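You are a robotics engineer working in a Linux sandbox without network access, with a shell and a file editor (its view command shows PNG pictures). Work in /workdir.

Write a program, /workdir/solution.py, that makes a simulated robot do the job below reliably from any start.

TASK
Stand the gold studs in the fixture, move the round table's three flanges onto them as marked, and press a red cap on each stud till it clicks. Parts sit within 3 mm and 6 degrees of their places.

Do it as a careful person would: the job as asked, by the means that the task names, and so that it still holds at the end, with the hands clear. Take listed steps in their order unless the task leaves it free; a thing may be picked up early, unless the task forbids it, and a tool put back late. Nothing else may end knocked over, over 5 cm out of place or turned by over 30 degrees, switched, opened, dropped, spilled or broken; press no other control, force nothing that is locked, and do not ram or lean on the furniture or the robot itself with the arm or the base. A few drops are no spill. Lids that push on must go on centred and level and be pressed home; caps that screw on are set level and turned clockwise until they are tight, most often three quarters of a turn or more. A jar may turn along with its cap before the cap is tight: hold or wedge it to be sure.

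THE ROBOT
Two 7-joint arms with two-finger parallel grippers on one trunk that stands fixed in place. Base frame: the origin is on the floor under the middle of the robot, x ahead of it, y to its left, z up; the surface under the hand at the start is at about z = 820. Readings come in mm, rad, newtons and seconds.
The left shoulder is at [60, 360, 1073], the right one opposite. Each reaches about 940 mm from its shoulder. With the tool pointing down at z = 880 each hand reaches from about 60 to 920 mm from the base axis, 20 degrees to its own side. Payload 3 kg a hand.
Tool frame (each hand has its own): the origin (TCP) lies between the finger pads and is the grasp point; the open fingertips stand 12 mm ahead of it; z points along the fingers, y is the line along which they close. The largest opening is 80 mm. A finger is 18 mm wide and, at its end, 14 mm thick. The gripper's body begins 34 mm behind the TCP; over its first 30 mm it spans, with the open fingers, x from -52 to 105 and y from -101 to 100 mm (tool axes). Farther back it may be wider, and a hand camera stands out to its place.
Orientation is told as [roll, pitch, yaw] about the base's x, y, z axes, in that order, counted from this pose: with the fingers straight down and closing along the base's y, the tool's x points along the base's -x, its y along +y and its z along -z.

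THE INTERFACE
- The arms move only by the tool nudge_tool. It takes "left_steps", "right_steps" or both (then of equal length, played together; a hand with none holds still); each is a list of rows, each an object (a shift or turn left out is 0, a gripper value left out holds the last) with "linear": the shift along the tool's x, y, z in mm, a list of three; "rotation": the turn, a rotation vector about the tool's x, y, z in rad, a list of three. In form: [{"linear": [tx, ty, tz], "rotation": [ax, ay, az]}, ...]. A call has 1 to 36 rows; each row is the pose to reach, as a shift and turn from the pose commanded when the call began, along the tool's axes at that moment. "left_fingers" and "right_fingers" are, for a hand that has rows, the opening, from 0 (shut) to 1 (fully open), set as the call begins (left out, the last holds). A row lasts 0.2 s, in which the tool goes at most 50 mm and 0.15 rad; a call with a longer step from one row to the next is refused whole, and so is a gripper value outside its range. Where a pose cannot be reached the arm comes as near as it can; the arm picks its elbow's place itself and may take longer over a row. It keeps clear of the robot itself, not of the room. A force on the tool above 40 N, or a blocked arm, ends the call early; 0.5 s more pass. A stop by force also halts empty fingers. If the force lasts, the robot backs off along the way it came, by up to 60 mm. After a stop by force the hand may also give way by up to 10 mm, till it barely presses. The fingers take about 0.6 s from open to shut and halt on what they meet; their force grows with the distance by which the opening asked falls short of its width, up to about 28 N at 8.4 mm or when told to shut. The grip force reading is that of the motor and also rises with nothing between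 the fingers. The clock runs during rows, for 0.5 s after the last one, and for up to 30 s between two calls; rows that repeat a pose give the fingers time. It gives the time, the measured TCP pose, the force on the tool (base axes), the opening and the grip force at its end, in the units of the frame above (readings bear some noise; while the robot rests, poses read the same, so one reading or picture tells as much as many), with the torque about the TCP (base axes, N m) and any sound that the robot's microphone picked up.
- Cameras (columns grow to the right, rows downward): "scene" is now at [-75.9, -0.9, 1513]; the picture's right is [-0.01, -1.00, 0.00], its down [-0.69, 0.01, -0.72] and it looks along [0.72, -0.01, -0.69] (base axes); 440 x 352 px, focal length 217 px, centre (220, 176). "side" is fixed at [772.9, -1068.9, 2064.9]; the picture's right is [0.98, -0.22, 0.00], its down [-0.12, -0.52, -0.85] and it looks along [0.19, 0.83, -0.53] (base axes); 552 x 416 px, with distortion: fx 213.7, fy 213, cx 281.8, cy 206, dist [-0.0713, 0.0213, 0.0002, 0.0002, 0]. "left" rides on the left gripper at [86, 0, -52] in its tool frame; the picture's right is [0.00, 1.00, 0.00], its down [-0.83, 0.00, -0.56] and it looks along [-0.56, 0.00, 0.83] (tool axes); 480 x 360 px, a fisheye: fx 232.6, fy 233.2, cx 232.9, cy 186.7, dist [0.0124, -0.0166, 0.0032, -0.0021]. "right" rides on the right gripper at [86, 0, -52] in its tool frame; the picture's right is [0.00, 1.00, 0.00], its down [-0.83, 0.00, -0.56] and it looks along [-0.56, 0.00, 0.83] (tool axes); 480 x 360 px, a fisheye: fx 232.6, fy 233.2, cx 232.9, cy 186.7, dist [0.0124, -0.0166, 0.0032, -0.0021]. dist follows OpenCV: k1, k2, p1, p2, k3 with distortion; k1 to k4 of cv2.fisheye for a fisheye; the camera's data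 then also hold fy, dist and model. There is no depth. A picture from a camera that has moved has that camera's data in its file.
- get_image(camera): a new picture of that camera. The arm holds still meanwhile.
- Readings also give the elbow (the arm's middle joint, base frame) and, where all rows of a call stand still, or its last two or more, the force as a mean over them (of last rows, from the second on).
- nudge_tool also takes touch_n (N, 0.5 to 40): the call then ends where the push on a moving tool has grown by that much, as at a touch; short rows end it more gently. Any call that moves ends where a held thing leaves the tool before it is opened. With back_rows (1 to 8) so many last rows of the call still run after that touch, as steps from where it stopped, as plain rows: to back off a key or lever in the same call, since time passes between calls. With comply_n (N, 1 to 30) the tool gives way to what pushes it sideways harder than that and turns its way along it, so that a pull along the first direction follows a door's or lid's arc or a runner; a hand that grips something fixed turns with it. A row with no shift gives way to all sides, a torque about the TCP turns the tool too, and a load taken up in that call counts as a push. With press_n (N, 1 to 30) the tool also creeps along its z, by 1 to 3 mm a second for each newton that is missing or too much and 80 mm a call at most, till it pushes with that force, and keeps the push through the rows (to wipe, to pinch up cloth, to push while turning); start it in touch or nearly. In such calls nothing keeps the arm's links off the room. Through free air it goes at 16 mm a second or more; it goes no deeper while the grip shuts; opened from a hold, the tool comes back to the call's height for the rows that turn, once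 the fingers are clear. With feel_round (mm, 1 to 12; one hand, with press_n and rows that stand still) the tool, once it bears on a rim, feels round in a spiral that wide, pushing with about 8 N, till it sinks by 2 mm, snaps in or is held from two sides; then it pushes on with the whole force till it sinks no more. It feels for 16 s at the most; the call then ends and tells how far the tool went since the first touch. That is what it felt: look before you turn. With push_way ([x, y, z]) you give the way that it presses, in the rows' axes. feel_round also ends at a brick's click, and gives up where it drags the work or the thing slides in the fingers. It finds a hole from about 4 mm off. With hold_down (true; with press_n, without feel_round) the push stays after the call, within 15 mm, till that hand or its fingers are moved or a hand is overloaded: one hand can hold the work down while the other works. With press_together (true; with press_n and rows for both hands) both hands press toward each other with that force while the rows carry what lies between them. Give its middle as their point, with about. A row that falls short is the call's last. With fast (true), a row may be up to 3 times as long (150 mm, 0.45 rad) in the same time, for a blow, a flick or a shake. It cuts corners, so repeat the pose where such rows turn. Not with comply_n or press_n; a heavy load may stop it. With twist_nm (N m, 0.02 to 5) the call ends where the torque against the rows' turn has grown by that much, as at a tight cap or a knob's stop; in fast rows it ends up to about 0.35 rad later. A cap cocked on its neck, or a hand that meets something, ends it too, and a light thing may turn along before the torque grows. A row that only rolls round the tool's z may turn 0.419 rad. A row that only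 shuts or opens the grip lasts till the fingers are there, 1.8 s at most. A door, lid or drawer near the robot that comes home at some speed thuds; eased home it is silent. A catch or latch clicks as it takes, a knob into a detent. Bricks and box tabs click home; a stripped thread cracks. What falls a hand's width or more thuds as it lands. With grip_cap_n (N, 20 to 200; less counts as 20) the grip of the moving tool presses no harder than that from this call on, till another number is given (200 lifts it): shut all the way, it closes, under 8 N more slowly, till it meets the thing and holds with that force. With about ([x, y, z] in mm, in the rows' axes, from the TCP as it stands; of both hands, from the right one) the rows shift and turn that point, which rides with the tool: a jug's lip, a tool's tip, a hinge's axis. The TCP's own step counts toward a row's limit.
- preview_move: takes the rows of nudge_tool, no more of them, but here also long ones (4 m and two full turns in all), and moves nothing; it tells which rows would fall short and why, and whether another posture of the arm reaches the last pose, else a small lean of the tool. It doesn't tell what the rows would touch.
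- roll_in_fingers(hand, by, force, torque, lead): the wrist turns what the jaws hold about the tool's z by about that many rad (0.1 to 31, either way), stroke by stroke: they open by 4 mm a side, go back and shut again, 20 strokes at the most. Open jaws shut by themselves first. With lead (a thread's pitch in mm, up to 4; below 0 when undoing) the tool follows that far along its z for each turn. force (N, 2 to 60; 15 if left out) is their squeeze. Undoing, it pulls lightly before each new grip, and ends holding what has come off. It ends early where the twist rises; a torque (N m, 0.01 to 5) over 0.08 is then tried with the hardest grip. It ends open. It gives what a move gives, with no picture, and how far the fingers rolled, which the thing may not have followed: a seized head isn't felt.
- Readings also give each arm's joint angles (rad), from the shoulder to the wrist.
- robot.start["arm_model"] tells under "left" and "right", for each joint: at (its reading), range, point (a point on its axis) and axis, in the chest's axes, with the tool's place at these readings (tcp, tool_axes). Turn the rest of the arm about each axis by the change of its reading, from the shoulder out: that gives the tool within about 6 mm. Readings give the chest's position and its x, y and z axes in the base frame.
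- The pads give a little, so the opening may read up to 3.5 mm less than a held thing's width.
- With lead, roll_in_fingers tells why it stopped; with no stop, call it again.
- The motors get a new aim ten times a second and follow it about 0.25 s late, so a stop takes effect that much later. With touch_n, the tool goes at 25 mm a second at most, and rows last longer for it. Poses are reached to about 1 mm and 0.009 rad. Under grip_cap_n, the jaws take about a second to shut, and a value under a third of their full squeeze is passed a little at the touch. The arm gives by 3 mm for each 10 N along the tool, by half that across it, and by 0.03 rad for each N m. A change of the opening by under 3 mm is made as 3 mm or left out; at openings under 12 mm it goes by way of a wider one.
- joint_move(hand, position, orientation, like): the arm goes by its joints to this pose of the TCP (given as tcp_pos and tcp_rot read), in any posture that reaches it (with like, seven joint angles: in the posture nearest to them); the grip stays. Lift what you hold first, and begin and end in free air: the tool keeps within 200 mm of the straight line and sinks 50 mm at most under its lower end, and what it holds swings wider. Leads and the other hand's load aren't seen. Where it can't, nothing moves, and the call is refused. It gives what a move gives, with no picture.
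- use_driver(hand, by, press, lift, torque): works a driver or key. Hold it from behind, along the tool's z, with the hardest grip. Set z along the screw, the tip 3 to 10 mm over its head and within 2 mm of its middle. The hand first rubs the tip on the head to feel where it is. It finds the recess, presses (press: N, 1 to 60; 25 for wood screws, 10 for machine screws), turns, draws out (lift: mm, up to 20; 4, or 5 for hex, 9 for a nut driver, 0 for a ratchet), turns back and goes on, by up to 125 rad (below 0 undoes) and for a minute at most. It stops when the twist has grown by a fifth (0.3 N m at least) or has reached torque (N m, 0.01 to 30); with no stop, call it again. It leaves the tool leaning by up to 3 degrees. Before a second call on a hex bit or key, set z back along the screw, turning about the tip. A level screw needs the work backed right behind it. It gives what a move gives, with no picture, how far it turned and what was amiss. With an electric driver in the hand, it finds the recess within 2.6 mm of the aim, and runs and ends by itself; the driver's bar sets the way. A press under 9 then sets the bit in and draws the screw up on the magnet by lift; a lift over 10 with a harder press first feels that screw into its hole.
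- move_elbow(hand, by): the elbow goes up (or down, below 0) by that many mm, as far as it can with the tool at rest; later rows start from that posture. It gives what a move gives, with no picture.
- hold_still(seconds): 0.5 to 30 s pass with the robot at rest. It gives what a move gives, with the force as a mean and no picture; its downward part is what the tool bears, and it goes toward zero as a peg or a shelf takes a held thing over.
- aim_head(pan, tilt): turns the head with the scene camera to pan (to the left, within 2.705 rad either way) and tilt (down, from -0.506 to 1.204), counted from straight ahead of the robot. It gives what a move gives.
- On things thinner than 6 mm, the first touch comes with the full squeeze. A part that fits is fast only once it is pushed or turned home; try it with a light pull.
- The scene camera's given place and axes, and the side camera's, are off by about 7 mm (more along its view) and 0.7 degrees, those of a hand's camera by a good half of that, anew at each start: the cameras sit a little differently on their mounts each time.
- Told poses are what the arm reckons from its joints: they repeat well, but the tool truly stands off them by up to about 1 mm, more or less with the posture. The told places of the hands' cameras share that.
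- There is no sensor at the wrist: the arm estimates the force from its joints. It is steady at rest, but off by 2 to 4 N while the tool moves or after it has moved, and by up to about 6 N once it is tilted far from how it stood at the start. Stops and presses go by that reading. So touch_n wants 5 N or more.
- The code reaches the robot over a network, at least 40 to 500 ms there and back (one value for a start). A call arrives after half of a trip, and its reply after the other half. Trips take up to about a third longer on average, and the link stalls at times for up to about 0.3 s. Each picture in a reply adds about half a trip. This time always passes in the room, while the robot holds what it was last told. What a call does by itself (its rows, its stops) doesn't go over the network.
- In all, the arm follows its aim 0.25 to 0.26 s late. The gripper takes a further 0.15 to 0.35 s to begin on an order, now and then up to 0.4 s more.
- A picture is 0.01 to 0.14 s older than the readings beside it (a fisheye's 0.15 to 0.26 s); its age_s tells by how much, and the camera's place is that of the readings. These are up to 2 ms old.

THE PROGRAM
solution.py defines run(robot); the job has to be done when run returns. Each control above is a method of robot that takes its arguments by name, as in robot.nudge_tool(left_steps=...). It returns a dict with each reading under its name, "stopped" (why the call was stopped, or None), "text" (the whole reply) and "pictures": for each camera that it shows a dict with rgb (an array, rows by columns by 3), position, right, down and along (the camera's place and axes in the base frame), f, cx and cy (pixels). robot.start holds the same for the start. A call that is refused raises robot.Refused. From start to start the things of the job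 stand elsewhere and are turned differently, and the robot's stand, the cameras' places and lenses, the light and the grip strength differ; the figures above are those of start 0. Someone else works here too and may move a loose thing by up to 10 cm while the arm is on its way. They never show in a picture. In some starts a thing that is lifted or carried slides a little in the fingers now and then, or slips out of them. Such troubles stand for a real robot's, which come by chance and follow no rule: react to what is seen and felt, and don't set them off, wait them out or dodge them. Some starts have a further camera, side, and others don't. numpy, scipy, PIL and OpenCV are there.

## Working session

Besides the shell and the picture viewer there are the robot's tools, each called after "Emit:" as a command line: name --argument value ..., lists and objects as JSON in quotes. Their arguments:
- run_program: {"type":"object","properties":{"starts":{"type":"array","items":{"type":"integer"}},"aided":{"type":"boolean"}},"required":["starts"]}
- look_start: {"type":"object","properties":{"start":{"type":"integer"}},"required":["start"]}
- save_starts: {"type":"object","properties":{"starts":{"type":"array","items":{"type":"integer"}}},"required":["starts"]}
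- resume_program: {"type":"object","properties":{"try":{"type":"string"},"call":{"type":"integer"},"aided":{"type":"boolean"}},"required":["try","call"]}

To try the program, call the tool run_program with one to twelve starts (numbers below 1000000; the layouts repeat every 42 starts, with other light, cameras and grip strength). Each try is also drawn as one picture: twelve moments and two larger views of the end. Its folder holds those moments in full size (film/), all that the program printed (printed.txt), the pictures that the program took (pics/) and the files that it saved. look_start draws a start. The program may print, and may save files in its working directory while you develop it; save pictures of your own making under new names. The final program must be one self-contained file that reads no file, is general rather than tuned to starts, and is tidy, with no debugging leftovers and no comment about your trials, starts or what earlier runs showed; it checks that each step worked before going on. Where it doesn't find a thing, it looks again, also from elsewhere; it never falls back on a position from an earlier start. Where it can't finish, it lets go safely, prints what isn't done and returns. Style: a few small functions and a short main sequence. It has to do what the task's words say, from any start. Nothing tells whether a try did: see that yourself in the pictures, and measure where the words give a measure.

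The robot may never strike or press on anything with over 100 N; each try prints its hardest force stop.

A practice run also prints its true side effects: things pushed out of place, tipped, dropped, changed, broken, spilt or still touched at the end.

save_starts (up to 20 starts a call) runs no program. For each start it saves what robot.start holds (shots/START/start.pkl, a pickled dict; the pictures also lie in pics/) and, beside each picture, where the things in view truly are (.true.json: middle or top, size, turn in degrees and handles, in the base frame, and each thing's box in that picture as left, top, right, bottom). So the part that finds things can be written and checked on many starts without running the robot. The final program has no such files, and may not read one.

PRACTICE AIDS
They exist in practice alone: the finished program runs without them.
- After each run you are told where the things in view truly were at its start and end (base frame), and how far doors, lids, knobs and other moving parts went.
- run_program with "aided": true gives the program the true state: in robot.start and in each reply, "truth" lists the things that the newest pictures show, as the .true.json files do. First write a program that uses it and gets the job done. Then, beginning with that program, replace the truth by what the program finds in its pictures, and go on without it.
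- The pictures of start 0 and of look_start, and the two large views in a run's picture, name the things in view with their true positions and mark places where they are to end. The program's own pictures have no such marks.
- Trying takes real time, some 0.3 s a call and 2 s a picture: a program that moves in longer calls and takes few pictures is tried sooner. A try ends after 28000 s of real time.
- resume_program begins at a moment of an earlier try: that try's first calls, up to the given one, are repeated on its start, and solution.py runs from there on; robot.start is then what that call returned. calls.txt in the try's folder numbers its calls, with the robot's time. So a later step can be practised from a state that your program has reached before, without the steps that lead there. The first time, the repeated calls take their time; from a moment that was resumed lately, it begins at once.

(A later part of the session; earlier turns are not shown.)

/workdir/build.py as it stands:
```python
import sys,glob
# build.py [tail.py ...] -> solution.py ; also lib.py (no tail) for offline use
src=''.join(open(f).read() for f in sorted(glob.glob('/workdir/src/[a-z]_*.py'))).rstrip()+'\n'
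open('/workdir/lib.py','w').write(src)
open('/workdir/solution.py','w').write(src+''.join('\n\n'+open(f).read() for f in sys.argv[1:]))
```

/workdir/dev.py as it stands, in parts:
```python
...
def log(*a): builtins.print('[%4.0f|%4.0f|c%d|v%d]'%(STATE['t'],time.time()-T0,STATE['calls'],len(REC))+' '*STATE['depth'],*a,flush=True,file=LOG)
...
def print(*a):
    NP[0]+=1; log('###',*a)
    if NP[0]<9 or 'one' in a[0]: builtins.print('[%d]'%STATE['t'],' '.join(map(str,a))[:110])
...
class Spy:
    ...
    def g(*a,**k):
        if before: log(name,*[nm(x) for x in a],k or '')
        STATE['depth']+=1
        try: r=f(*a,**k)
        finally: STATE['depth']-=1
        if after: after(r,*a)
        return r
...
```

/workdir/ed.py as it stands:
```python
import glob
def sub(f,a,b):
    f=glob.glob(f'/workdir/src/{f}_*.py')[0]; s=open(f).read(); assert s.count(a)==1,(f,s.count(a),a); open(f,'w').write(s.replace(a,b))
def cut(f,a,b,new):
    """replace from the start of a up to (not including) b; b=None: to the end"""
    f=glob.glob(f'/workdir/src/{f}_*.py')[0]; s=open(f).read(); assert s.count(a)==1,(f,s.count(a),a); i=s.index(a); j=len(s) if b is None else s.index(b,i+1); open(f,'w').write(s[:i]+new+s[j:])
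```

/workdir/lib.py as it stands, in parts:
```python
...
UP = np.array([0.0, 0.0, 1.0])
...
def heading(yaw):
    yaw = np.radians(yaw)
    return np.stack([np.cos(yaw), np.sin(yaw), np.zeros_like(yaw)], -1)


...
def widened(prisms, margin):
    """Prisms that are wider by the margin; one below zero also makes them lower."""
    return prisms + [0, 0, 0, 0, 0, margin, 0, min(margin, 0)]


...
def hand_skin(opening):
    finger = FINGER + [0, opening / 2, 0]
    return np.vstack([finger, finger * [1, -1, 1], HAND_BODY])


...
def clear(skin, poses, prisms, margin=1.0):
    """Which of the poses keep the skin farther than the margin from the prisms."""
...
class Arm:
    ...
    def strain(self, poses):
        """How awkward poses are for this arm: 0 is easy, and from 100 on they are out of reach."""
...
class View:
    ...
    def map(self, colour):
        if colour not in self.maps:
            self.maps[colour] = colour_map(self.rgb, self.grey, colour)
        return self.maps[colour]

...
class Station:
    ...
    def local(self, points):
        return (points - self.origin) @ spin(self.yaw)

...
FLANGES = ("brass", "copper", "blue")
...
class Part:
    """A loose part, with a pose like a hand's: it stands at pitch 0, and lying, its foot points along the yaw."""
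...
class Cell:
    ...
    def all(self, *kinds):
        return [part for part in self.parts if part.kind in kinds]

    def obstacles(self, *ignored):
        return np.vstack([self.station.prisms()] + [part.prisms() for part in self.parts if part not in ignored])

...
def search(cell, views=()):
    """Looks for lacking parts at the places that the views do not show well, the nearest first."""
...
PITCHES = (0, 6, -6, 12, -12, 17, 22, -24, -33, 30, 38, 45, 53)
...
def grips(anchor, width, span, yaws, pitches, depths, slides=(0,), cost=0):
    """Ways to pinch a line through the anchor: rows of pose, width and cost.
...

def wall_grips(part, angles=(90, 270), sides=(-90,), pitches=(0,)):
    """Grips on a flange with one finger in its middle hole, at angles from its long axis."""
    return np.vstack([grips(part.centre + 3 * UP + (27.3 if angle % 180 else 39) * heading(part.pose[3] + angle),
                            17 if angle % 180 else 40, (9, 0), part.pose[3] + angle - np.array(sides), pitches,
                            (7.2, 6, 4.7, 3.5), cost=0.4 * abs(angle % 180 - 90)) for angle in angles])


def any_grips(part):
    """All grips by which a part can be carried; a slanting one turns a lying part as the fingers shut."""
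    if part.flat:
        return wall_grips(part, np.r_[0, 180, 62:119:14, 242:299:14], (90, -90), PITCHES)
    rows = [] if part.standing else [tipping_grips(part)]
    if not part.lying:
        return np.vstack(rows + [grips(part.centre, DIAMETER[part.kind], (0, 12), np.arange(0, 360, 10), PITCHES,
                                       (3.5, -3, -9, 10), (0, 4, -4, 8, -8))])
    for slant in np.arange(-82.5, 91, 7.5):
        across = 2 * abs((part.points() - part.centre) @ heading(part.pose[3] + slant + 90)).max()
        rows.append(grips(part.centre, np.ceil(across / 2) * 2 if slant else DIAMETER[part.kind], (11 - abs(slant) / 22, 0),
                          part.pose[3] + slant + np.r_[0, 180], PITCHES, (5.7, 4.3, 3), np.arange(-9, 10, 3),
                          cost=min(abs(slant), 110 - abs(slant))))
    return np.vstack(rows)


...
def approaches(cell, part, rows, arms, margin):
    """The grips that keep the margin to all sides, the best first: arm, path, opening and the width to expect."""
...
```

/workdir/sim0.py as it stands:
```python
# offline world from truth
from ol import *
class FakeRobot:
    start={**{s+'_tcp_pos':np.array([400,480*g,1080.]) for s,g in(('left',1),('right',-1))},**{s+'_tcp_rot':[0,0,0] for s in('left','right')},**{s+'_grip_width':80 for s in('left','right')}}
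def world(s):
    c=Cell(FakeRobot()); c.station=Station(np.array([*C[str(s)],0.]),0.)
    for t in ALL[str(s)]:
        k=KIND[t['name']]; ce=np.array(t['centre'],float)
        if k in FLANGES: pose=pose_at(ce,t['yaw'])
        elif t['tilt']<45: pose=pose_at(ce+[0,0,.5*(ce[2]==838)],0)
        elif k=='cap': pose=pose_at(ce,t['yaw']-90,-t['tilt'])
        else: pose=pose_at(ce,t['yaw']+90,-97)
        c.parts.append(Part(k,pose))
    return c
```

```bash
cd /workdir
cat > t_gr.py <<'E'
# table of flange grasps and outcomes
import re,sys,glob
for f in sorted(sum([glob.glob(f'runs/{a}*/log.txt') for a in sys.argv[1].split(',')],[])):
    L=[re.sub(r' +',' ',l).replace('[ ','[') for l in open(f)]
    for i,l in enumerate(L):
        m=re.search(r'grasp (\w+) (brass|copper|blue)\[([^\]]*)\] \[([^\]]*)\] ([\d.]+)',l)
        if not m: continue
        p=list(map(float,m[3].split())); g=list(map(float,m[4].split()))
        if p[2]<880 and '-a' not in sys.argv: continue
        err=re.search(r'err (\[.*\]) tyaw \S+ tilt (\S+)',L[i-1]); w=next((re.search(r' w ([\d.]+)',k)[1] for k in L[i:i+5] if "_fingers': 0.0" in k),'?')
        res=next((k for k in L[i+1:] if '###' in k or 'confirm' in k),''); lift='@lift' if not any('set_aside' in k for k in L[i:i+6]) else ''
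        import math; drop=12.5*math.cos(math.radians(g[4]))+9*abs(math.sin(math.radians(g[4])))
        print(f[5:-8].replace('_start','/'),l[1:5].strip(']|'),m[1][0],m[2],'z%.1f'%p[2],'ang%d'%((g[3]+90-p[3])%180),'p%d'%g[4],'tip%.1f'%(g[2]-drop),'w%s>%s'%(m[5][:2],w),err and err[1]+' t'+err[2],'SLIP'+lift if 'slipped' in res else res.split('###')[-1].strip()[:40] if '###' in res else 'ok')
E
python t_gr.py 030,029
```

```text
029/12 932 l copper z894.0 ang88 p0 tip889.8 w17>17.0 [0.6 -0.2 0. ] t5 ok
029/12 968 l blue z894.0 ang88 p0 tip889.8 w17>17.0 [0.3 -0.2 0. ] t0 ok
029/30 2568 l copper z892.8 ang62 p45 tip889.8 w17>15.8 [-0.2 -0. -1.2] t0 ok
029/30 2600 l blue z891.5 ang89 p0 tip889.8 w17>16.8 [0.2 -0.2 0.5] t0 SLIP
029/30 2752 l brass z891.5 ang179 p53 tip889.8 w40>38.8 [-0.1 -0.4 -1.5] t4 SLIP
029/40 1516 l brass z891.5 ang89 p-6 tip889.8 w17>16.8 [0.2 -0.6 0.5] t0 ok
029/40 1541 l blue z891.5 ang90 p0 tip889.8 w17>16.8 [-0.3 -0.9 0.5] t0 ok
029/40 1567 l copper z893.5 ang92 p-6 tip891.8 w17>16.8 [0.2 -0.6 -0.5] t3 ok
030/11 126 l blue z891.5 ang90 p0 tip889.8 w17>16.5 [-0.5 -0.2 0.5] t0 ok
030/11 151 l copper z891.5 ang104 p12 tip889.8 w17>14.6 [0.1 -0.3 0.5] t0 ok
030/11 428 l brass z894.0 ang62 p53 tip892.3 w17>15.1 [-0.2 -0.3 0. ] t0 ok
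030/18 116 l brass z893.1 ang179 p53 tip890.1 w40>39.9 [-0.7 -0.1 0.1] t4 SLIP@lift
030/18 150 l blue z891.7 ang90 p-6 tip890.0 w17>16.7 [0.2 -0.5 0.7] t0 ok
030/18 180 l brass z892.5 ang118 p45 tip889.5 w17>15.1 [-0.4 -0.5 -1.5] t3 ok
030/18 214 l copper z891.5 ang75 p53 tip889.8 w17>16.3 [0.1 -0.5 -2.5] t5 ok
030/36 136 l brass z891.5 ang0 p45 tip889.8 w40>38.7 [-0.7 -0. -1.5] t4 SLIP@lift
030/36 186 l brass z891.7 ang179 p53 tip890.1 w40>39.3 [-1.1 0.6 -1.3] t4 SLIP@lift
030/36 234 l brass z891.5 ang0 p53 tip889.8 w40>38.9 [-1. 0.6 -1.5] t4 SLIP@lift
030/36 286 l brass z891.5 ang117 p45 tip889.8 w17>15.2 [-0.8 -0.3 -1.5] t3 ok
030/36 339 l copper z893.0 ang92 p-6 tip891.3 w17>16.6 [-0.3 -0.1 -1. ] t3 ok
030/36 369 l blue z892.4 ang89 p0 tip891.9 w17>16.6 [-0.8 -0.3 -0.6] t3 ok
030/4 128 l brass z891.5 ang61 p53 tip889.8 w17>15.6 [0.3 -1.1 -1.5] t3 ok
030/4 156 l blue z893.9 ang89 p0 tip892.2 w17>16.6 [0.2 -0.9 0.9] t3 ok
030/4 185 l copper z893.8 ang179 p45 tip892.1 w40>38.3 [0.3 -1. -0.2] t0 SLIP@lift
030/4 226 l copper z893.3 ang179 p53 tip889.1 w40>40.3 [0.2 -0.2 -0.7] t5 SLIP@lift
030/4 271 l copper z892.2 ang0 p53 tip890.5 w40>38.5 [-0.5 -0.8 -1.8] t4 SLIP@lift
030/4 312 l copper z891.5 ang0 p53 tip889.8 w40>37.3 [-0.4 -1. 0.5] t0 SLIP@lift
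030/54 117 l brass z894.0 ang88 p-6 tip892.3 w17>16.8 [2.1 0. 0. ] t4 ok
030/54 143 l copper z894.0 ang87 p0 tip889.8 w17>16.8 [-0.4 -0.3 -0. ] t5 ok
030/54 173 l blue z894.0 ang90 p6 tip889.8 w17>16.8 [-0.4 -0.3 0. ] t0 ok
030/56 245 l blue z894.0 ang89 p0 tip892.3 w17>16.6 [0.3 -0. 0. ] t2 ok
030/56 275 l copper z894.0 ang103 p-12 tip889.8 w17>16.2 [0. 0.3 1. ] t4 ok
030/56 306 l brass z893.6 ang73 p45 tip889.4 w17>14.6 [-0.7 -1.2 0.6] t4 ok
030/72 114 l blue z891.9 ang90 p0 tip888.9 w17>16.6 [-0. -0.9 0.9] t0 SLIP
030/72 168 l copper z891.8 ang62 p45 tip890.1 w17>15.4 [0.1 -1.2 -2.2] t0 ok
030/72 195 l brass z892.7 ang179 p53 tip891.0 w40>37.9 [-0. -0.9 -0.3] t4 SLIP@lift
030/72 238 l brass z894.0 ang179 p45 tip892.3 w40>36.7 [-0.1 -1. 1. ] t4 SLIP@lift
030/72 282 l brass z894.0 ang0 p45 tip892.3 w40>37.2 [0. -0.8 1. ] t4 SLIP@lift
030/72 334 r brass z893.2 ang0 p53 tip889.0 w40>38.4 [-0.7 -1.1 0.2] t4 SLIP@lift
030/72 398 l brass z894.0 ang179 p53 tip891.0 w40>38.9 [-0.1 -0.5 0. ] t3 SLIP@lift
030/72 452 l brass z893.9 ang0 p53 tip889.7 w40>39.6 [-0.8 -1. -0.1] t3 SLIP@lift
030/8 100 r blue z894.0 ang90 p0 tip892.3 w17>16.6 [0.1 0.4 0. ] t0 SLIP
030/8 134 l copper z891.5 ang89 p0 tip891.0 w17>16.6 [0.5 0.1 0.5] t0 ok
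030/8 160 l brass z891.5 ang103 p53 tip889.8 w17>14.9 [-0.4 0.2 0.5] t0 SLIP
030/8 188 l brass z893.6 ang87 p12 tip890.6 w17>17.0 [0.3 -0.3 -0.4] t3 ok
```

```bash
cd /workdir && python - <<'E'
from ed import *
cut('h','def wall_grips(','def any_grips','''def wall_grips(part, angles=(90, 270), sides=(-90,), pitches=(0,)):
    """Grips on a flange with one finger in its middle hole, at angles from its long axis."""
    return np.vstack([grips(part.centre + 3 * UP + 27.3 * heading(part.pose[3] + angle), 17, (9, 0),
                            part.pose[3] + angle - np.array(sides), pitches, (7.2, 6, 5.3, 4.7, 3.5),
                            cost=0.4 * abs(angle % 180 - 90)) for angle in angles])


''')
sub('h','np.r_[0, 180, 62:119:14, 242:299:14]','np.r_[62:119:7, 242:299:7]')
E
python build.py dev.py; cat > t_x.py <<'E'
from sim0 import *
import sys
rng=np.random.default_rng(0)
for s in range(int(sys.argv[1]),42,2):
  c=world(s); F=c.all(*FLANGES)
  for p in F:
    if c.station.local(p.centre)[0]<-60 and s not in(29,19): continue
    out=[]
    for k in range(4):
        q=Part(p.kind,p.pose+[*rng.uniform(-2,2,2),0,rng.uniform(-2,2),0]); q.pose[2]=np.clip(q.pose[2]+rng.uniform(-2,1),891.5,894); c.parts=[q]+[f for f in F if f is not p]
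        o=next(((m,o) for m in(2.4,1.4,.3,-2.2) for o in approaches(c,q,any_grips(q),c.arms,m)),None)
        out.append(('NONE',0,999) if not o else ('%.1f%s/p%d/o%d/s%d'%(o[0],o[1][0].side[0],o[1][1][-1][4],o[1][2],o[1][0].strain(o[1][1][-1][None])[0]),o[0],o[1][0].strain(o[1][1][-1][None])[0]))
    if any(o[1]<2 or o[2]>60 for o in out): print(s,p.kind,c.station.local(p.centre),p.pose[3],*[o[0] for o in out],flush=True)
E
(python t_x.py 0 > /tmp/a0 &); python t_x.py 1 > /tmp/a1; sleep 5; sort -n /tmp/a0 /tmp/a1; grep -h "preview\|SHORT" runs/030_start{4,11,18,36,72}/log.txt | cut -c1-200 | grep -v "rows 4 \|rows 3 " | head -20
```

```text
8 brass [  41. -100.  891.] -145.0 1.4l/p53/o22/s0 1.4l/p53/o22/s0 1.4l/p53/o22/s0 1.4l/p-12/o32/s55
11 brass [  51. -130.  894.] -129.0 2.4l/p53/o32/s69 -2.2l/p53/o32/s69 2.4l/p53/o32/s69 -2.2l/p53/o32/s83
15 brass [ 17. -91. 893.] -104.0 NONE -2.2l/p-33/o32/s91 -2.2l/p-33/o32/s90 NONE
18 brass [  65. -110.  893.] 130.0 2.4l/p-33/o32/s98 0.3l/p45/o32/s88 -2.2l/p-33/o32/s89 2.4l/p-33/o32/s94
23 brass [ 25. -90. 894.] -15.0 2.4l/p38/o24/s57 2.4l/p53/o24/s48 2.4l/p-33/o24/s79 2.4l/p38/o24/s56
30 brass [-12. -99. 893.] 75.0 NONE NONE NONE NONE
30 copper [ 36. 119. 894.] -110.0 2.4l/p45/o32/s77 2.4l/p45/o32/s75 2.4l/p53/o32/s60 2.4l/p45/o32/s78
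36 brass [  62. -113.  893.] -60.0 2.4l/p-33/o32/s59 2.4l/p-24/o32/s95 2.4l/p-24/o32/s97 2.4l/p-33/o32/s59
37 brass [  23. -148.  894.] 171.0 2.4l/p53/o32/s80 2.4l/p45/o32/s95 2.4l/p53/o32/s75 2.4l/p45/o32/s92
[ 195| 245|c121|v22]   preview: left hand would fall short: row 2, 3, 4, 5, 6, 7 (row 2: the arm is stretched; short by 11.0 mm and 0.279 rad;
[ 211| 267|c131|v24]  preview: left hand would fall short: row 2, 3, 4, 5 (row 2: the arm is stretched; short by 18.0 mm and 0.436 rad; anoth
[ 236| 290|c145|v25]   preview: left hand would fall short: row 2, 3, 4, 5, 6, 7, 8 (row 2: the arm is stretched; short by 12.0 mm and 0.419 r
[ 252| 309|c155|v27]  preview: left hand would fall short: row 1, 2, 3, 4, 5, 6 (row 1: the arm is stretched; short by 2.0 mm and 0.052 rad; 
[ 281| 340|c174|v29]   preview: left hand would fall short: row 2, 3, 4, 5, 6, 7 (row 2: joint 1 at its end (1 is at the shoulder); short by 1
[ 295| 358|c184|v31]  preview: left hand would fall short: row 2, 3, 4, 5, 6, 7, 8, 9 (row 2: joint 1 at its end (1 is at the shoulder); shor
[ 322| 382|c198|v32]   preview: left hand would fall short: row 1, 2, 3, 4, 5, 6 (row 1: joint 1 at its end (1 is at the shoulder); short by 1
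[ 180| 215|c116|v22]  preview: left hand would fall short: row 2, 3, 4, 5, 6, 7, 8, 9 (row 2: the arm is stretched; short by 9.0 mm and 0.401
[ 195| 232|c124|v23]  preview: left hand would fall short: row 2, 3, 4, 5, 6, 7, 8, 9 (row 2: the arm is stretched; short by 7.0 mm and 0.297
[ 210| 251|c132|v24]  preview: left hand would fall short: row 2, 3, 4, 5, 6, 7, 8, 9 (row 2: the arm is stretched; short by 9.0 mm and 0.401
[ 228| 270|c142|v25]   preview: left hand would fall short: row 2, 3, 4, 5, 6, 7, 8 (row 2: the arm is stretched; short by 3.0 mm and 0.244 ra
[ 244| 288|c152|v27]  preview: left hand would fall short: row 2, 3, 4, 5, 6, 7, 8, 9, 10 (row 2: the arm is stretched; short by 6.0 mm and 0
[ 258| 303|c159|v28]  preview: left hand would fall short: row 2, 3, 4, 5, 6, 7, 8, 9 (row 2: the arm is stretched; short by 7.0 mm and 0.297
[ 273| 315|c167|v29]  preview: left hand would fall short: row 2, 3, 4, 5, 6, 7, 8, 9 (row 2: the arm is stretched; short by 9.0 mm and 0.401
[ 290| 333|c175|v30]  preview: left hand would fall short: row 2, 3, 4, 5, 6, 7, 8, 9 (row 2: the arm is stretched; short by 7.0 mm and 0.297
[ 305| 350|c183|v31]  preview: left hand would fall short: row 2, 3, 4, 5, 6, 7, 8, 9 (row 2: the arm is stretched; short by 9.0 mm and 0.419
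[ 325| 369|c193|v32]   preview: left hand would fall short: row 2, 3, 4, 5, 6, 7, 8 (row 2: the arm is stretched; short by 4.0 mm and 0.227 ra
[ 347| 393|c209|v35]  preview: left hand would fall short: row 2, 3, 4, 5, 6, 7, 8, 9 (row 2: the arm is stretched; short by 10.0 mm and 0.41
[ 362| 405|c217|v36]  preview: left hand would fall short: row 2, 3, 4, 5, 6, 7, 8, 9 (row 2: the arm is stretched; short by 7.0 mm and 0.314
[ 378| 421|c225|v37]  preview: left hand would fall short: row 2, 3, 4, 5, 6, 7, 8, 9 (row 2: the arm is stretched; short by 9.0 mm and 0.419
```

```bash
cd /workdir && cat > t_x.py <<'E'
from sim0 import *
for s in (30,15,11,18,36,37,23,4):
  c=world(s); F=c.all(*FLANGES); p=c.all('brass')[0]; c.parts=F; print(s,p.pose)
  for lo in (62,55,48,41,34):
    out=[]
    for a in (lo,180-lo,180+lo,360-lo):
        rows=wall_grips(p,[a],(90,-90),PITCHES); rows=rows[clear(hand_skin(26),rows[:,:5],widened(c.obstacles(p),1),0.9)]
        if len(rows):
            st=np.array([arm.strain(rows[:,:5]) for arm in c.arms]); i,k=np.unravel_index(st.argmin(),st.shape); out.append('%d:%s p%d s%d'%(a,'lr'[i],rows[k,4],st[i,k]))
    print('   ',*['%-18s'%o for o in out])
E
python t_x.py
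```

```text
30 [903.  26. 893.  75.   0.]
    62:r p-33 s134     118:l p-24 s164    242:r p-33 s180    298:l p-24 s258   
    55:l p53 s124      125:l p-24 s153    235:r p-33 s166    305:l p-24 s239   
    48:l p53 s97       132:l p-24 s144    228:r p-33 s154    312:l p-33 s188   
    41:l p53 s75       139:l p-24 s138    221:r p53 s125     319:l p-33 s168   
    34:l p53 s59       146:l p-24 s134    214:r p53 s100     326:l p-33 s150   
15 [ 882.   34.  893. -104.    0.]
    62:r p-33 s148     118:l p-24 s210    242:r p-33 s103    298:l p-24 s117   
    55:r p-33 s135     125:l p-24 s191    235:l p53 s84      305:l p-33 s75    
    48:r p-33 s123     132:l p-24 s173    228:l p53 s56      312:l p-33 s63    
    41:r p45 s103      139:l p-24 s157    221:l p45 s47      319:l p-33 s55    
    34:r p45 s72       146:l p-33 s103    214:l p53 s21      326:l p-24 s89    
11 [ 916.   45.  894. -129.    0.]
    62:r p53 s145      242:l p53 s74      298:r p-33 s214   
    55:r p53 s127      235:l p53 s62      305:r p-33 s232   
    48:l p53 s112      228:l p53 s65      312:r p53 s285    
    41:l p53 s96       221:l p45 s67     
    34:l p53 s92       214:l p45 s67      326:l p53 s203    
18 [930. 115. 893. 130.   0.]
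    62:l p53 s191      118:l p-24 s134    298:l p-33 s105   
    55:l p53 s201      125:l p45 s69      305:l p45 s80     
    48:l p53 s216      132:l p45 s70      312:l p45 s57     
    41:l p53 s234      139:l p45 s81      319:l p45 s52     
    146:l p53 s85      326:l p45 s50     
36 [877.  12. 893. -60.   0.]
    118:l p45 s99      242:l p53 s163     298:l p-24 s100   
    125:l p-33 s68     235:l p53 s174     305:l p-24 s106   
    132:l p45 s39      312:r p53 s44     
    139:l p45 s31      319:r p53 s42     
    146:l p45 s26      326:r p45 s41     
37 [938.  77. 894. 171.   0.]
    62:l p-33 s124     118:l p53 s155     242:l p-33 s163    298:l p53 s83     
    55:l p-33 s126     125:l p53 s179     235:l p-33 s178    305:l p53 s97     
    48:l p-33 s131     132:l p53 s207     228:l p-33 s196    312:l p53 s116    
    41:l p-33 s139     139:l p53 s239     221:l p-24 s249    319:l p53 s140    
    34:l p-33 s151     146:l p53 s274     214:l p53 s307     326:l p53 s170    
23 [940. 185. 894. -15.   0.]
    62:l p-33 s142     118:l p45 s37      242:l p-33 s79     298:l p53 s77     
    55:l p-24 s195     125:l p45 s42      235:l p-33 s87     305:l p53 s88     
    48:l p-24 s213     132:l p53 s40      228:l p-33 s98     312:l p53 s109    
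    41:l p-24 s232     139:l p53 s50      221:l p-33 s113    319:l p53 s134    
    34:l p-24 s251     146:l p53 s70      214:l p-24 s153    326:l p53 s164    
4 [ 936.  196.  893. -128.    0.]
    62:l p53 s86       242:l p53 s32     
    55:l p53 s72       235:l p45 s27     
    48:l p45 s67       228:l p45 s30     
    41:l p45 s54       221:l p45 s35     
    34:l p45 s49       214:l p45 s39      326:l p53 s165    
```

```bash
cd /workdir && ls && wc -l src/*.py
```

```text
all_truth.json
ba.py
base.py
build.py
cam.py
centres.json
dev.py
ed.py
gs.sh
lg.sh
lib.py
mont.py
mount0.pkl
mounts.pkl
off.py
ol.py
orth.py
orth2.py
pics
runs
shots
sim0.py
solution.py
src
st.py
start0
t1.py
t_ba.py
t_cal.py
t_cap.py
t_det.py
t_fine.py
t_fl.py
t_flg.py
t_gather.py
t_gr.py
t_grasp.py
t_hist.py
t_lab.py
t_map.py
t_map2.py
t_map3.py
t_probe.py
t_pt.py
t_rk.py
t_rk2.py
t_sheet.py
t_show.py
t_spot.py
t_stats.py
t_survey.py
t_x.py
up.py
v
wire.py
  163 src/a_geom.py
  124 src/b_arm.py
  124 src/c_view.py
  119 src/d_station.py
  197 src/e_parts.py
   78 src/f_cell.py
  153 src/g_look.py
  132 src/h_grip.py
   69 src/i_put.py
  271 src/j_rake.py
  234 src/k_job.py
 1664 total
```

```bash
cd /workdir && cat src/h_grip.py
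```

```text
# ---------------------------------------------------------------- gripping

PITCHES = (0, 6, -6, 12, -12, 17, 22, -24, -33, 30, 38, 45, 53)
TIPPING_PITCH = -30


def tip_drop(pitch):
    """How far the fingers' lowest corner is below the TCP."""
    return 12.5 * np.cos(np.radians(pitch)) + 9 * abs(np.sin(np.radians(pitch)))


def grips(anchor, width, span, yaws, pitches, depths, slides=(0,), cost=0):
    """Ways to pinch a line through the anchor: rows of pose, width and cost.

    The line reaches span[0] along the yaw and span[1] up, both ways. The fingers end at a depth below the anchor, and
    the anchor is a slide ahead of the TCP. Grips that get little of the line between the pads cost more."""
    yaw, pitch, depth, slide = combinations(yaws, pitches, depths, slides)
    poses = pose_at(anchor - heading(yaw) * slide[:, None] + UP * (tip_drop(pitch) - depth)[:, None], yaw, pitch)
    line = (span[0] * heading(yaw) + span[1] * UP)[:, None] * np.linspace(-1, 1, 25)[:, None]
    x, _, z = np.moveaxis((anchor + line - poses[:, None, :3]) @ tool_axes(poses), -1, 0)
    held = np.minimum(np.mean((abs(x) < 8.5) & (z > -7) & (z < 11), 1) * 2 * max(span), 16)
    costs = cost + 0.3 * abs(pitch) + 2 * (16 - held) + 0.5 * abs(slide) + abs(depth - depths[0])
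    return np.c_[poses, np.full(len(yaw), width), costs][held > 5]


def top_grips(part):
    """Grips straight from above on a standing stud or cap."""
    return grips(part.centre, DIAMETER[part.kind], (0, 12), np.arange(0, 360 * part.standing, 15), [0], [3.5])


def tipping_grips(part):
    """Grips from which the wrist can tip a lying part onto its foot, or lay down a cap that is upside down."""
    yaws, slide = ([part.pose[3]], 6 if part.kind == "cap" else 9) if part.lying else (np.arange(0, 360, 30), 2)
    return grips(part.centre, DIAMETER[part.kind], (12, 0), yaws, [TIPPING_PITCH], [5.7], [slide], cost=-70)


def wall_grips(part, angles=(90, 270), sides=(-90,), pitches=(0,)):
    """Grips on a flange with one finger in its middle hole, at angles from its long axis."""
    return np.vstack([grips(part.centre + 3 * UP + 27.3 * heading(part.pose[3] + angle), 17, (9, 0),
                            part.pose[3] + angle - np.array(sides), pitches, (7.2, 6, 5.3, 4.7, 3.5),
                            cost=0.4 * abs(angle % 180 - 90)) for angle in angles])


def any_grips(part):
    """All grips by which a part can be carried; a slanting one turns a lying part as the fingers shut."""
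    if part.flat:
        return wall_grips(part, np.r_[62:119:7, 242:299:7], (90, -90), PITCHES)
    rows = [] if part.standing else [tipping_grips(part)]
    if not part.lying:
        return np.vstack(rows + [grips(part.centre, DIAMETER[part.kind], (0, 12), np.arange(0, 360, 10), PITCHES,
                                       (3.5, -3, -9, 10), (0, 4, -4, 8, -8))])
    for slant in np.arange(-82.5, 91, 7.5):
        across = 2 * abs((part.points() - part.centre) @ heading(part.pose[3] + slant + 90)).max()
        rows.append(grips(part.centre, np.ceil(across / 2) * 2 if slant else DIAMETER[part.kind], (11 - abs(slant) / 22, 0),
                          part.pose[3] + slant + np.r_[0, 180], PITCHES, (5.7, 4.3, 3), np.arange(-9, 10, 3),
                          cost=min(abs(slant), 110 - abs(slant))))
    return np.vstack(rows)


def way_in(goal, opening, prisms, load, load_prisms):
    """A path from high up, by a point close by, to the goal, that is free for the hand and for the load; or None."""
    back, least = heading(goal[3]) * np.sign(goal[4]), min(room(load, goal, load_prisms), 0.5) - 0.3
    for slope in np.radians([90, 78, 62, 45, 28] if goal[4] else [90]):
        near = shifted(goal, 42 * (UP * np.sin(slope) + back * np.cos(slope)))
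        poses = trace([goal, near, shifted(near, 60 * UP)], 4)
        if clear(hand_skin(opening), poses, prisms, 0.9).all() and clear(load, poses, load_prisms, least).all():
            return [shifted(near, 45 * UP), near, goal]
    return None


def approaches(cell, part, rows, arms, margin):
    """The grips that keep the margin to all sides, the best first: arm, path, opening and the width to expect."""
    others = cell.obstacles(part)
    prisms = widened(others if part.kind in FLANGES else cell.obstacles(), margin - 0.9)
    rows = np.vstack([np.c_[rows[:, :6], rows[:, 6] + cost, rows[:, 5] + play] for play, cost in ((15, 0), (max(3 + 2 * margin, 3.5), 12))])
    for width, opening in np.unique(rows[:, [5, 7]], axis=0):
        some = np.flatnonzero((rows[:, 5] == width) & (rows[:, 7] == opening))
        free = clear(hand_skin(opening), rows[some, :5], prisms, 0.9)
        free[free] = clear(hand_skin(width)[:2 * len(FINGER)], rows[some[free], :5], widened(others, min(margin, 0)), 0.9)
        rows = np.delete(rows, some[~free], 0)
    rows = rows[np.argsort(rows[:, 6])[:4000]]
    rows[:, 6] += 20 * ~clear(hand_skin(20), rows[:, :5], widened(others[1:], margin + 3), 0.9)
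    for arm, pose, k in cell.ranked(arms, rows[:, :5], rows[:, 6])[:300]:
        path = way_in(pose, rows[k, 7], prisms, (part.points() - pose[:3]) @ tool_axes(pose), widened(others, min(margin - 2.4, 0)))
        if path:
            yield arm, path, rows[k, 7], rows[k, 5]


def confirm(cell, part, view):
    """Fits a part to a close view of it, unless it is hidden there; raises Trouble if it is not in its place."""
    if part.support([view])[0] > 0.4:
        part.fit([view])
        if not part.shows_in([view]):
            cell.parts.remove(part)
            raise Trouble(f"a {part.kind} is not where it was")
        part.orient(view)


def pick(cell, part, choices, arms, margin=2.4):
    """Picks the part up by the best of the grips that `choices` gives; the arm that has it, or None if none can."""
    for _ in range(4):
        option = cell.begin(approaches(cell, part, choices(part), arms, margin))
        if not option:
            return None
        (arm, (_, near, goal), opening, width), planned, cell.focus = option, part.pose, part.centre
        if opening != arm.opening:
            arm.fingers(opening)
        arm.move(near)
        confirm(cell, part, look(cell, arm))
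        turn = part.pose[3] - planned[3]
        shift = part.centre + spin(turn) @ (goal - planned)[:3] - goal[:3]
        if norm(shift) < 2.2 and abs(turn) < (1.5 if part is cell.rake else 8) and part.pose[4] == planned[4]:
            grasp(cell, arm, part, shifted(goal, shift), width)
            return arm
    raise Trouble(f"a {part.kind} was not made out")


def grasp(cell, arm, part, goal, width):
    with arm.visit(goal):
        if norm(arm.pose[:3] - goal[:3]) > 3.5:
            raise Trouble(f"the hand met something on its way to a {part.kind}")
        opening = arm.opening
        arm.fingers(0)
        if not DIAMETER.get(part.kind, width) - 4 < arm.width < width + 2.5:
            arm.fingers(opening)
            raise Trouble(f"the fingers missed a {part.kind}")
        if not part.flat and arm.width < DIAMETER[part.kind] + 2:
            part.pose[3] += wrap(2 * (goal[3] - part.pose[3])) / 2
        cell.parts.remove(part)
        arm.take(part)
```

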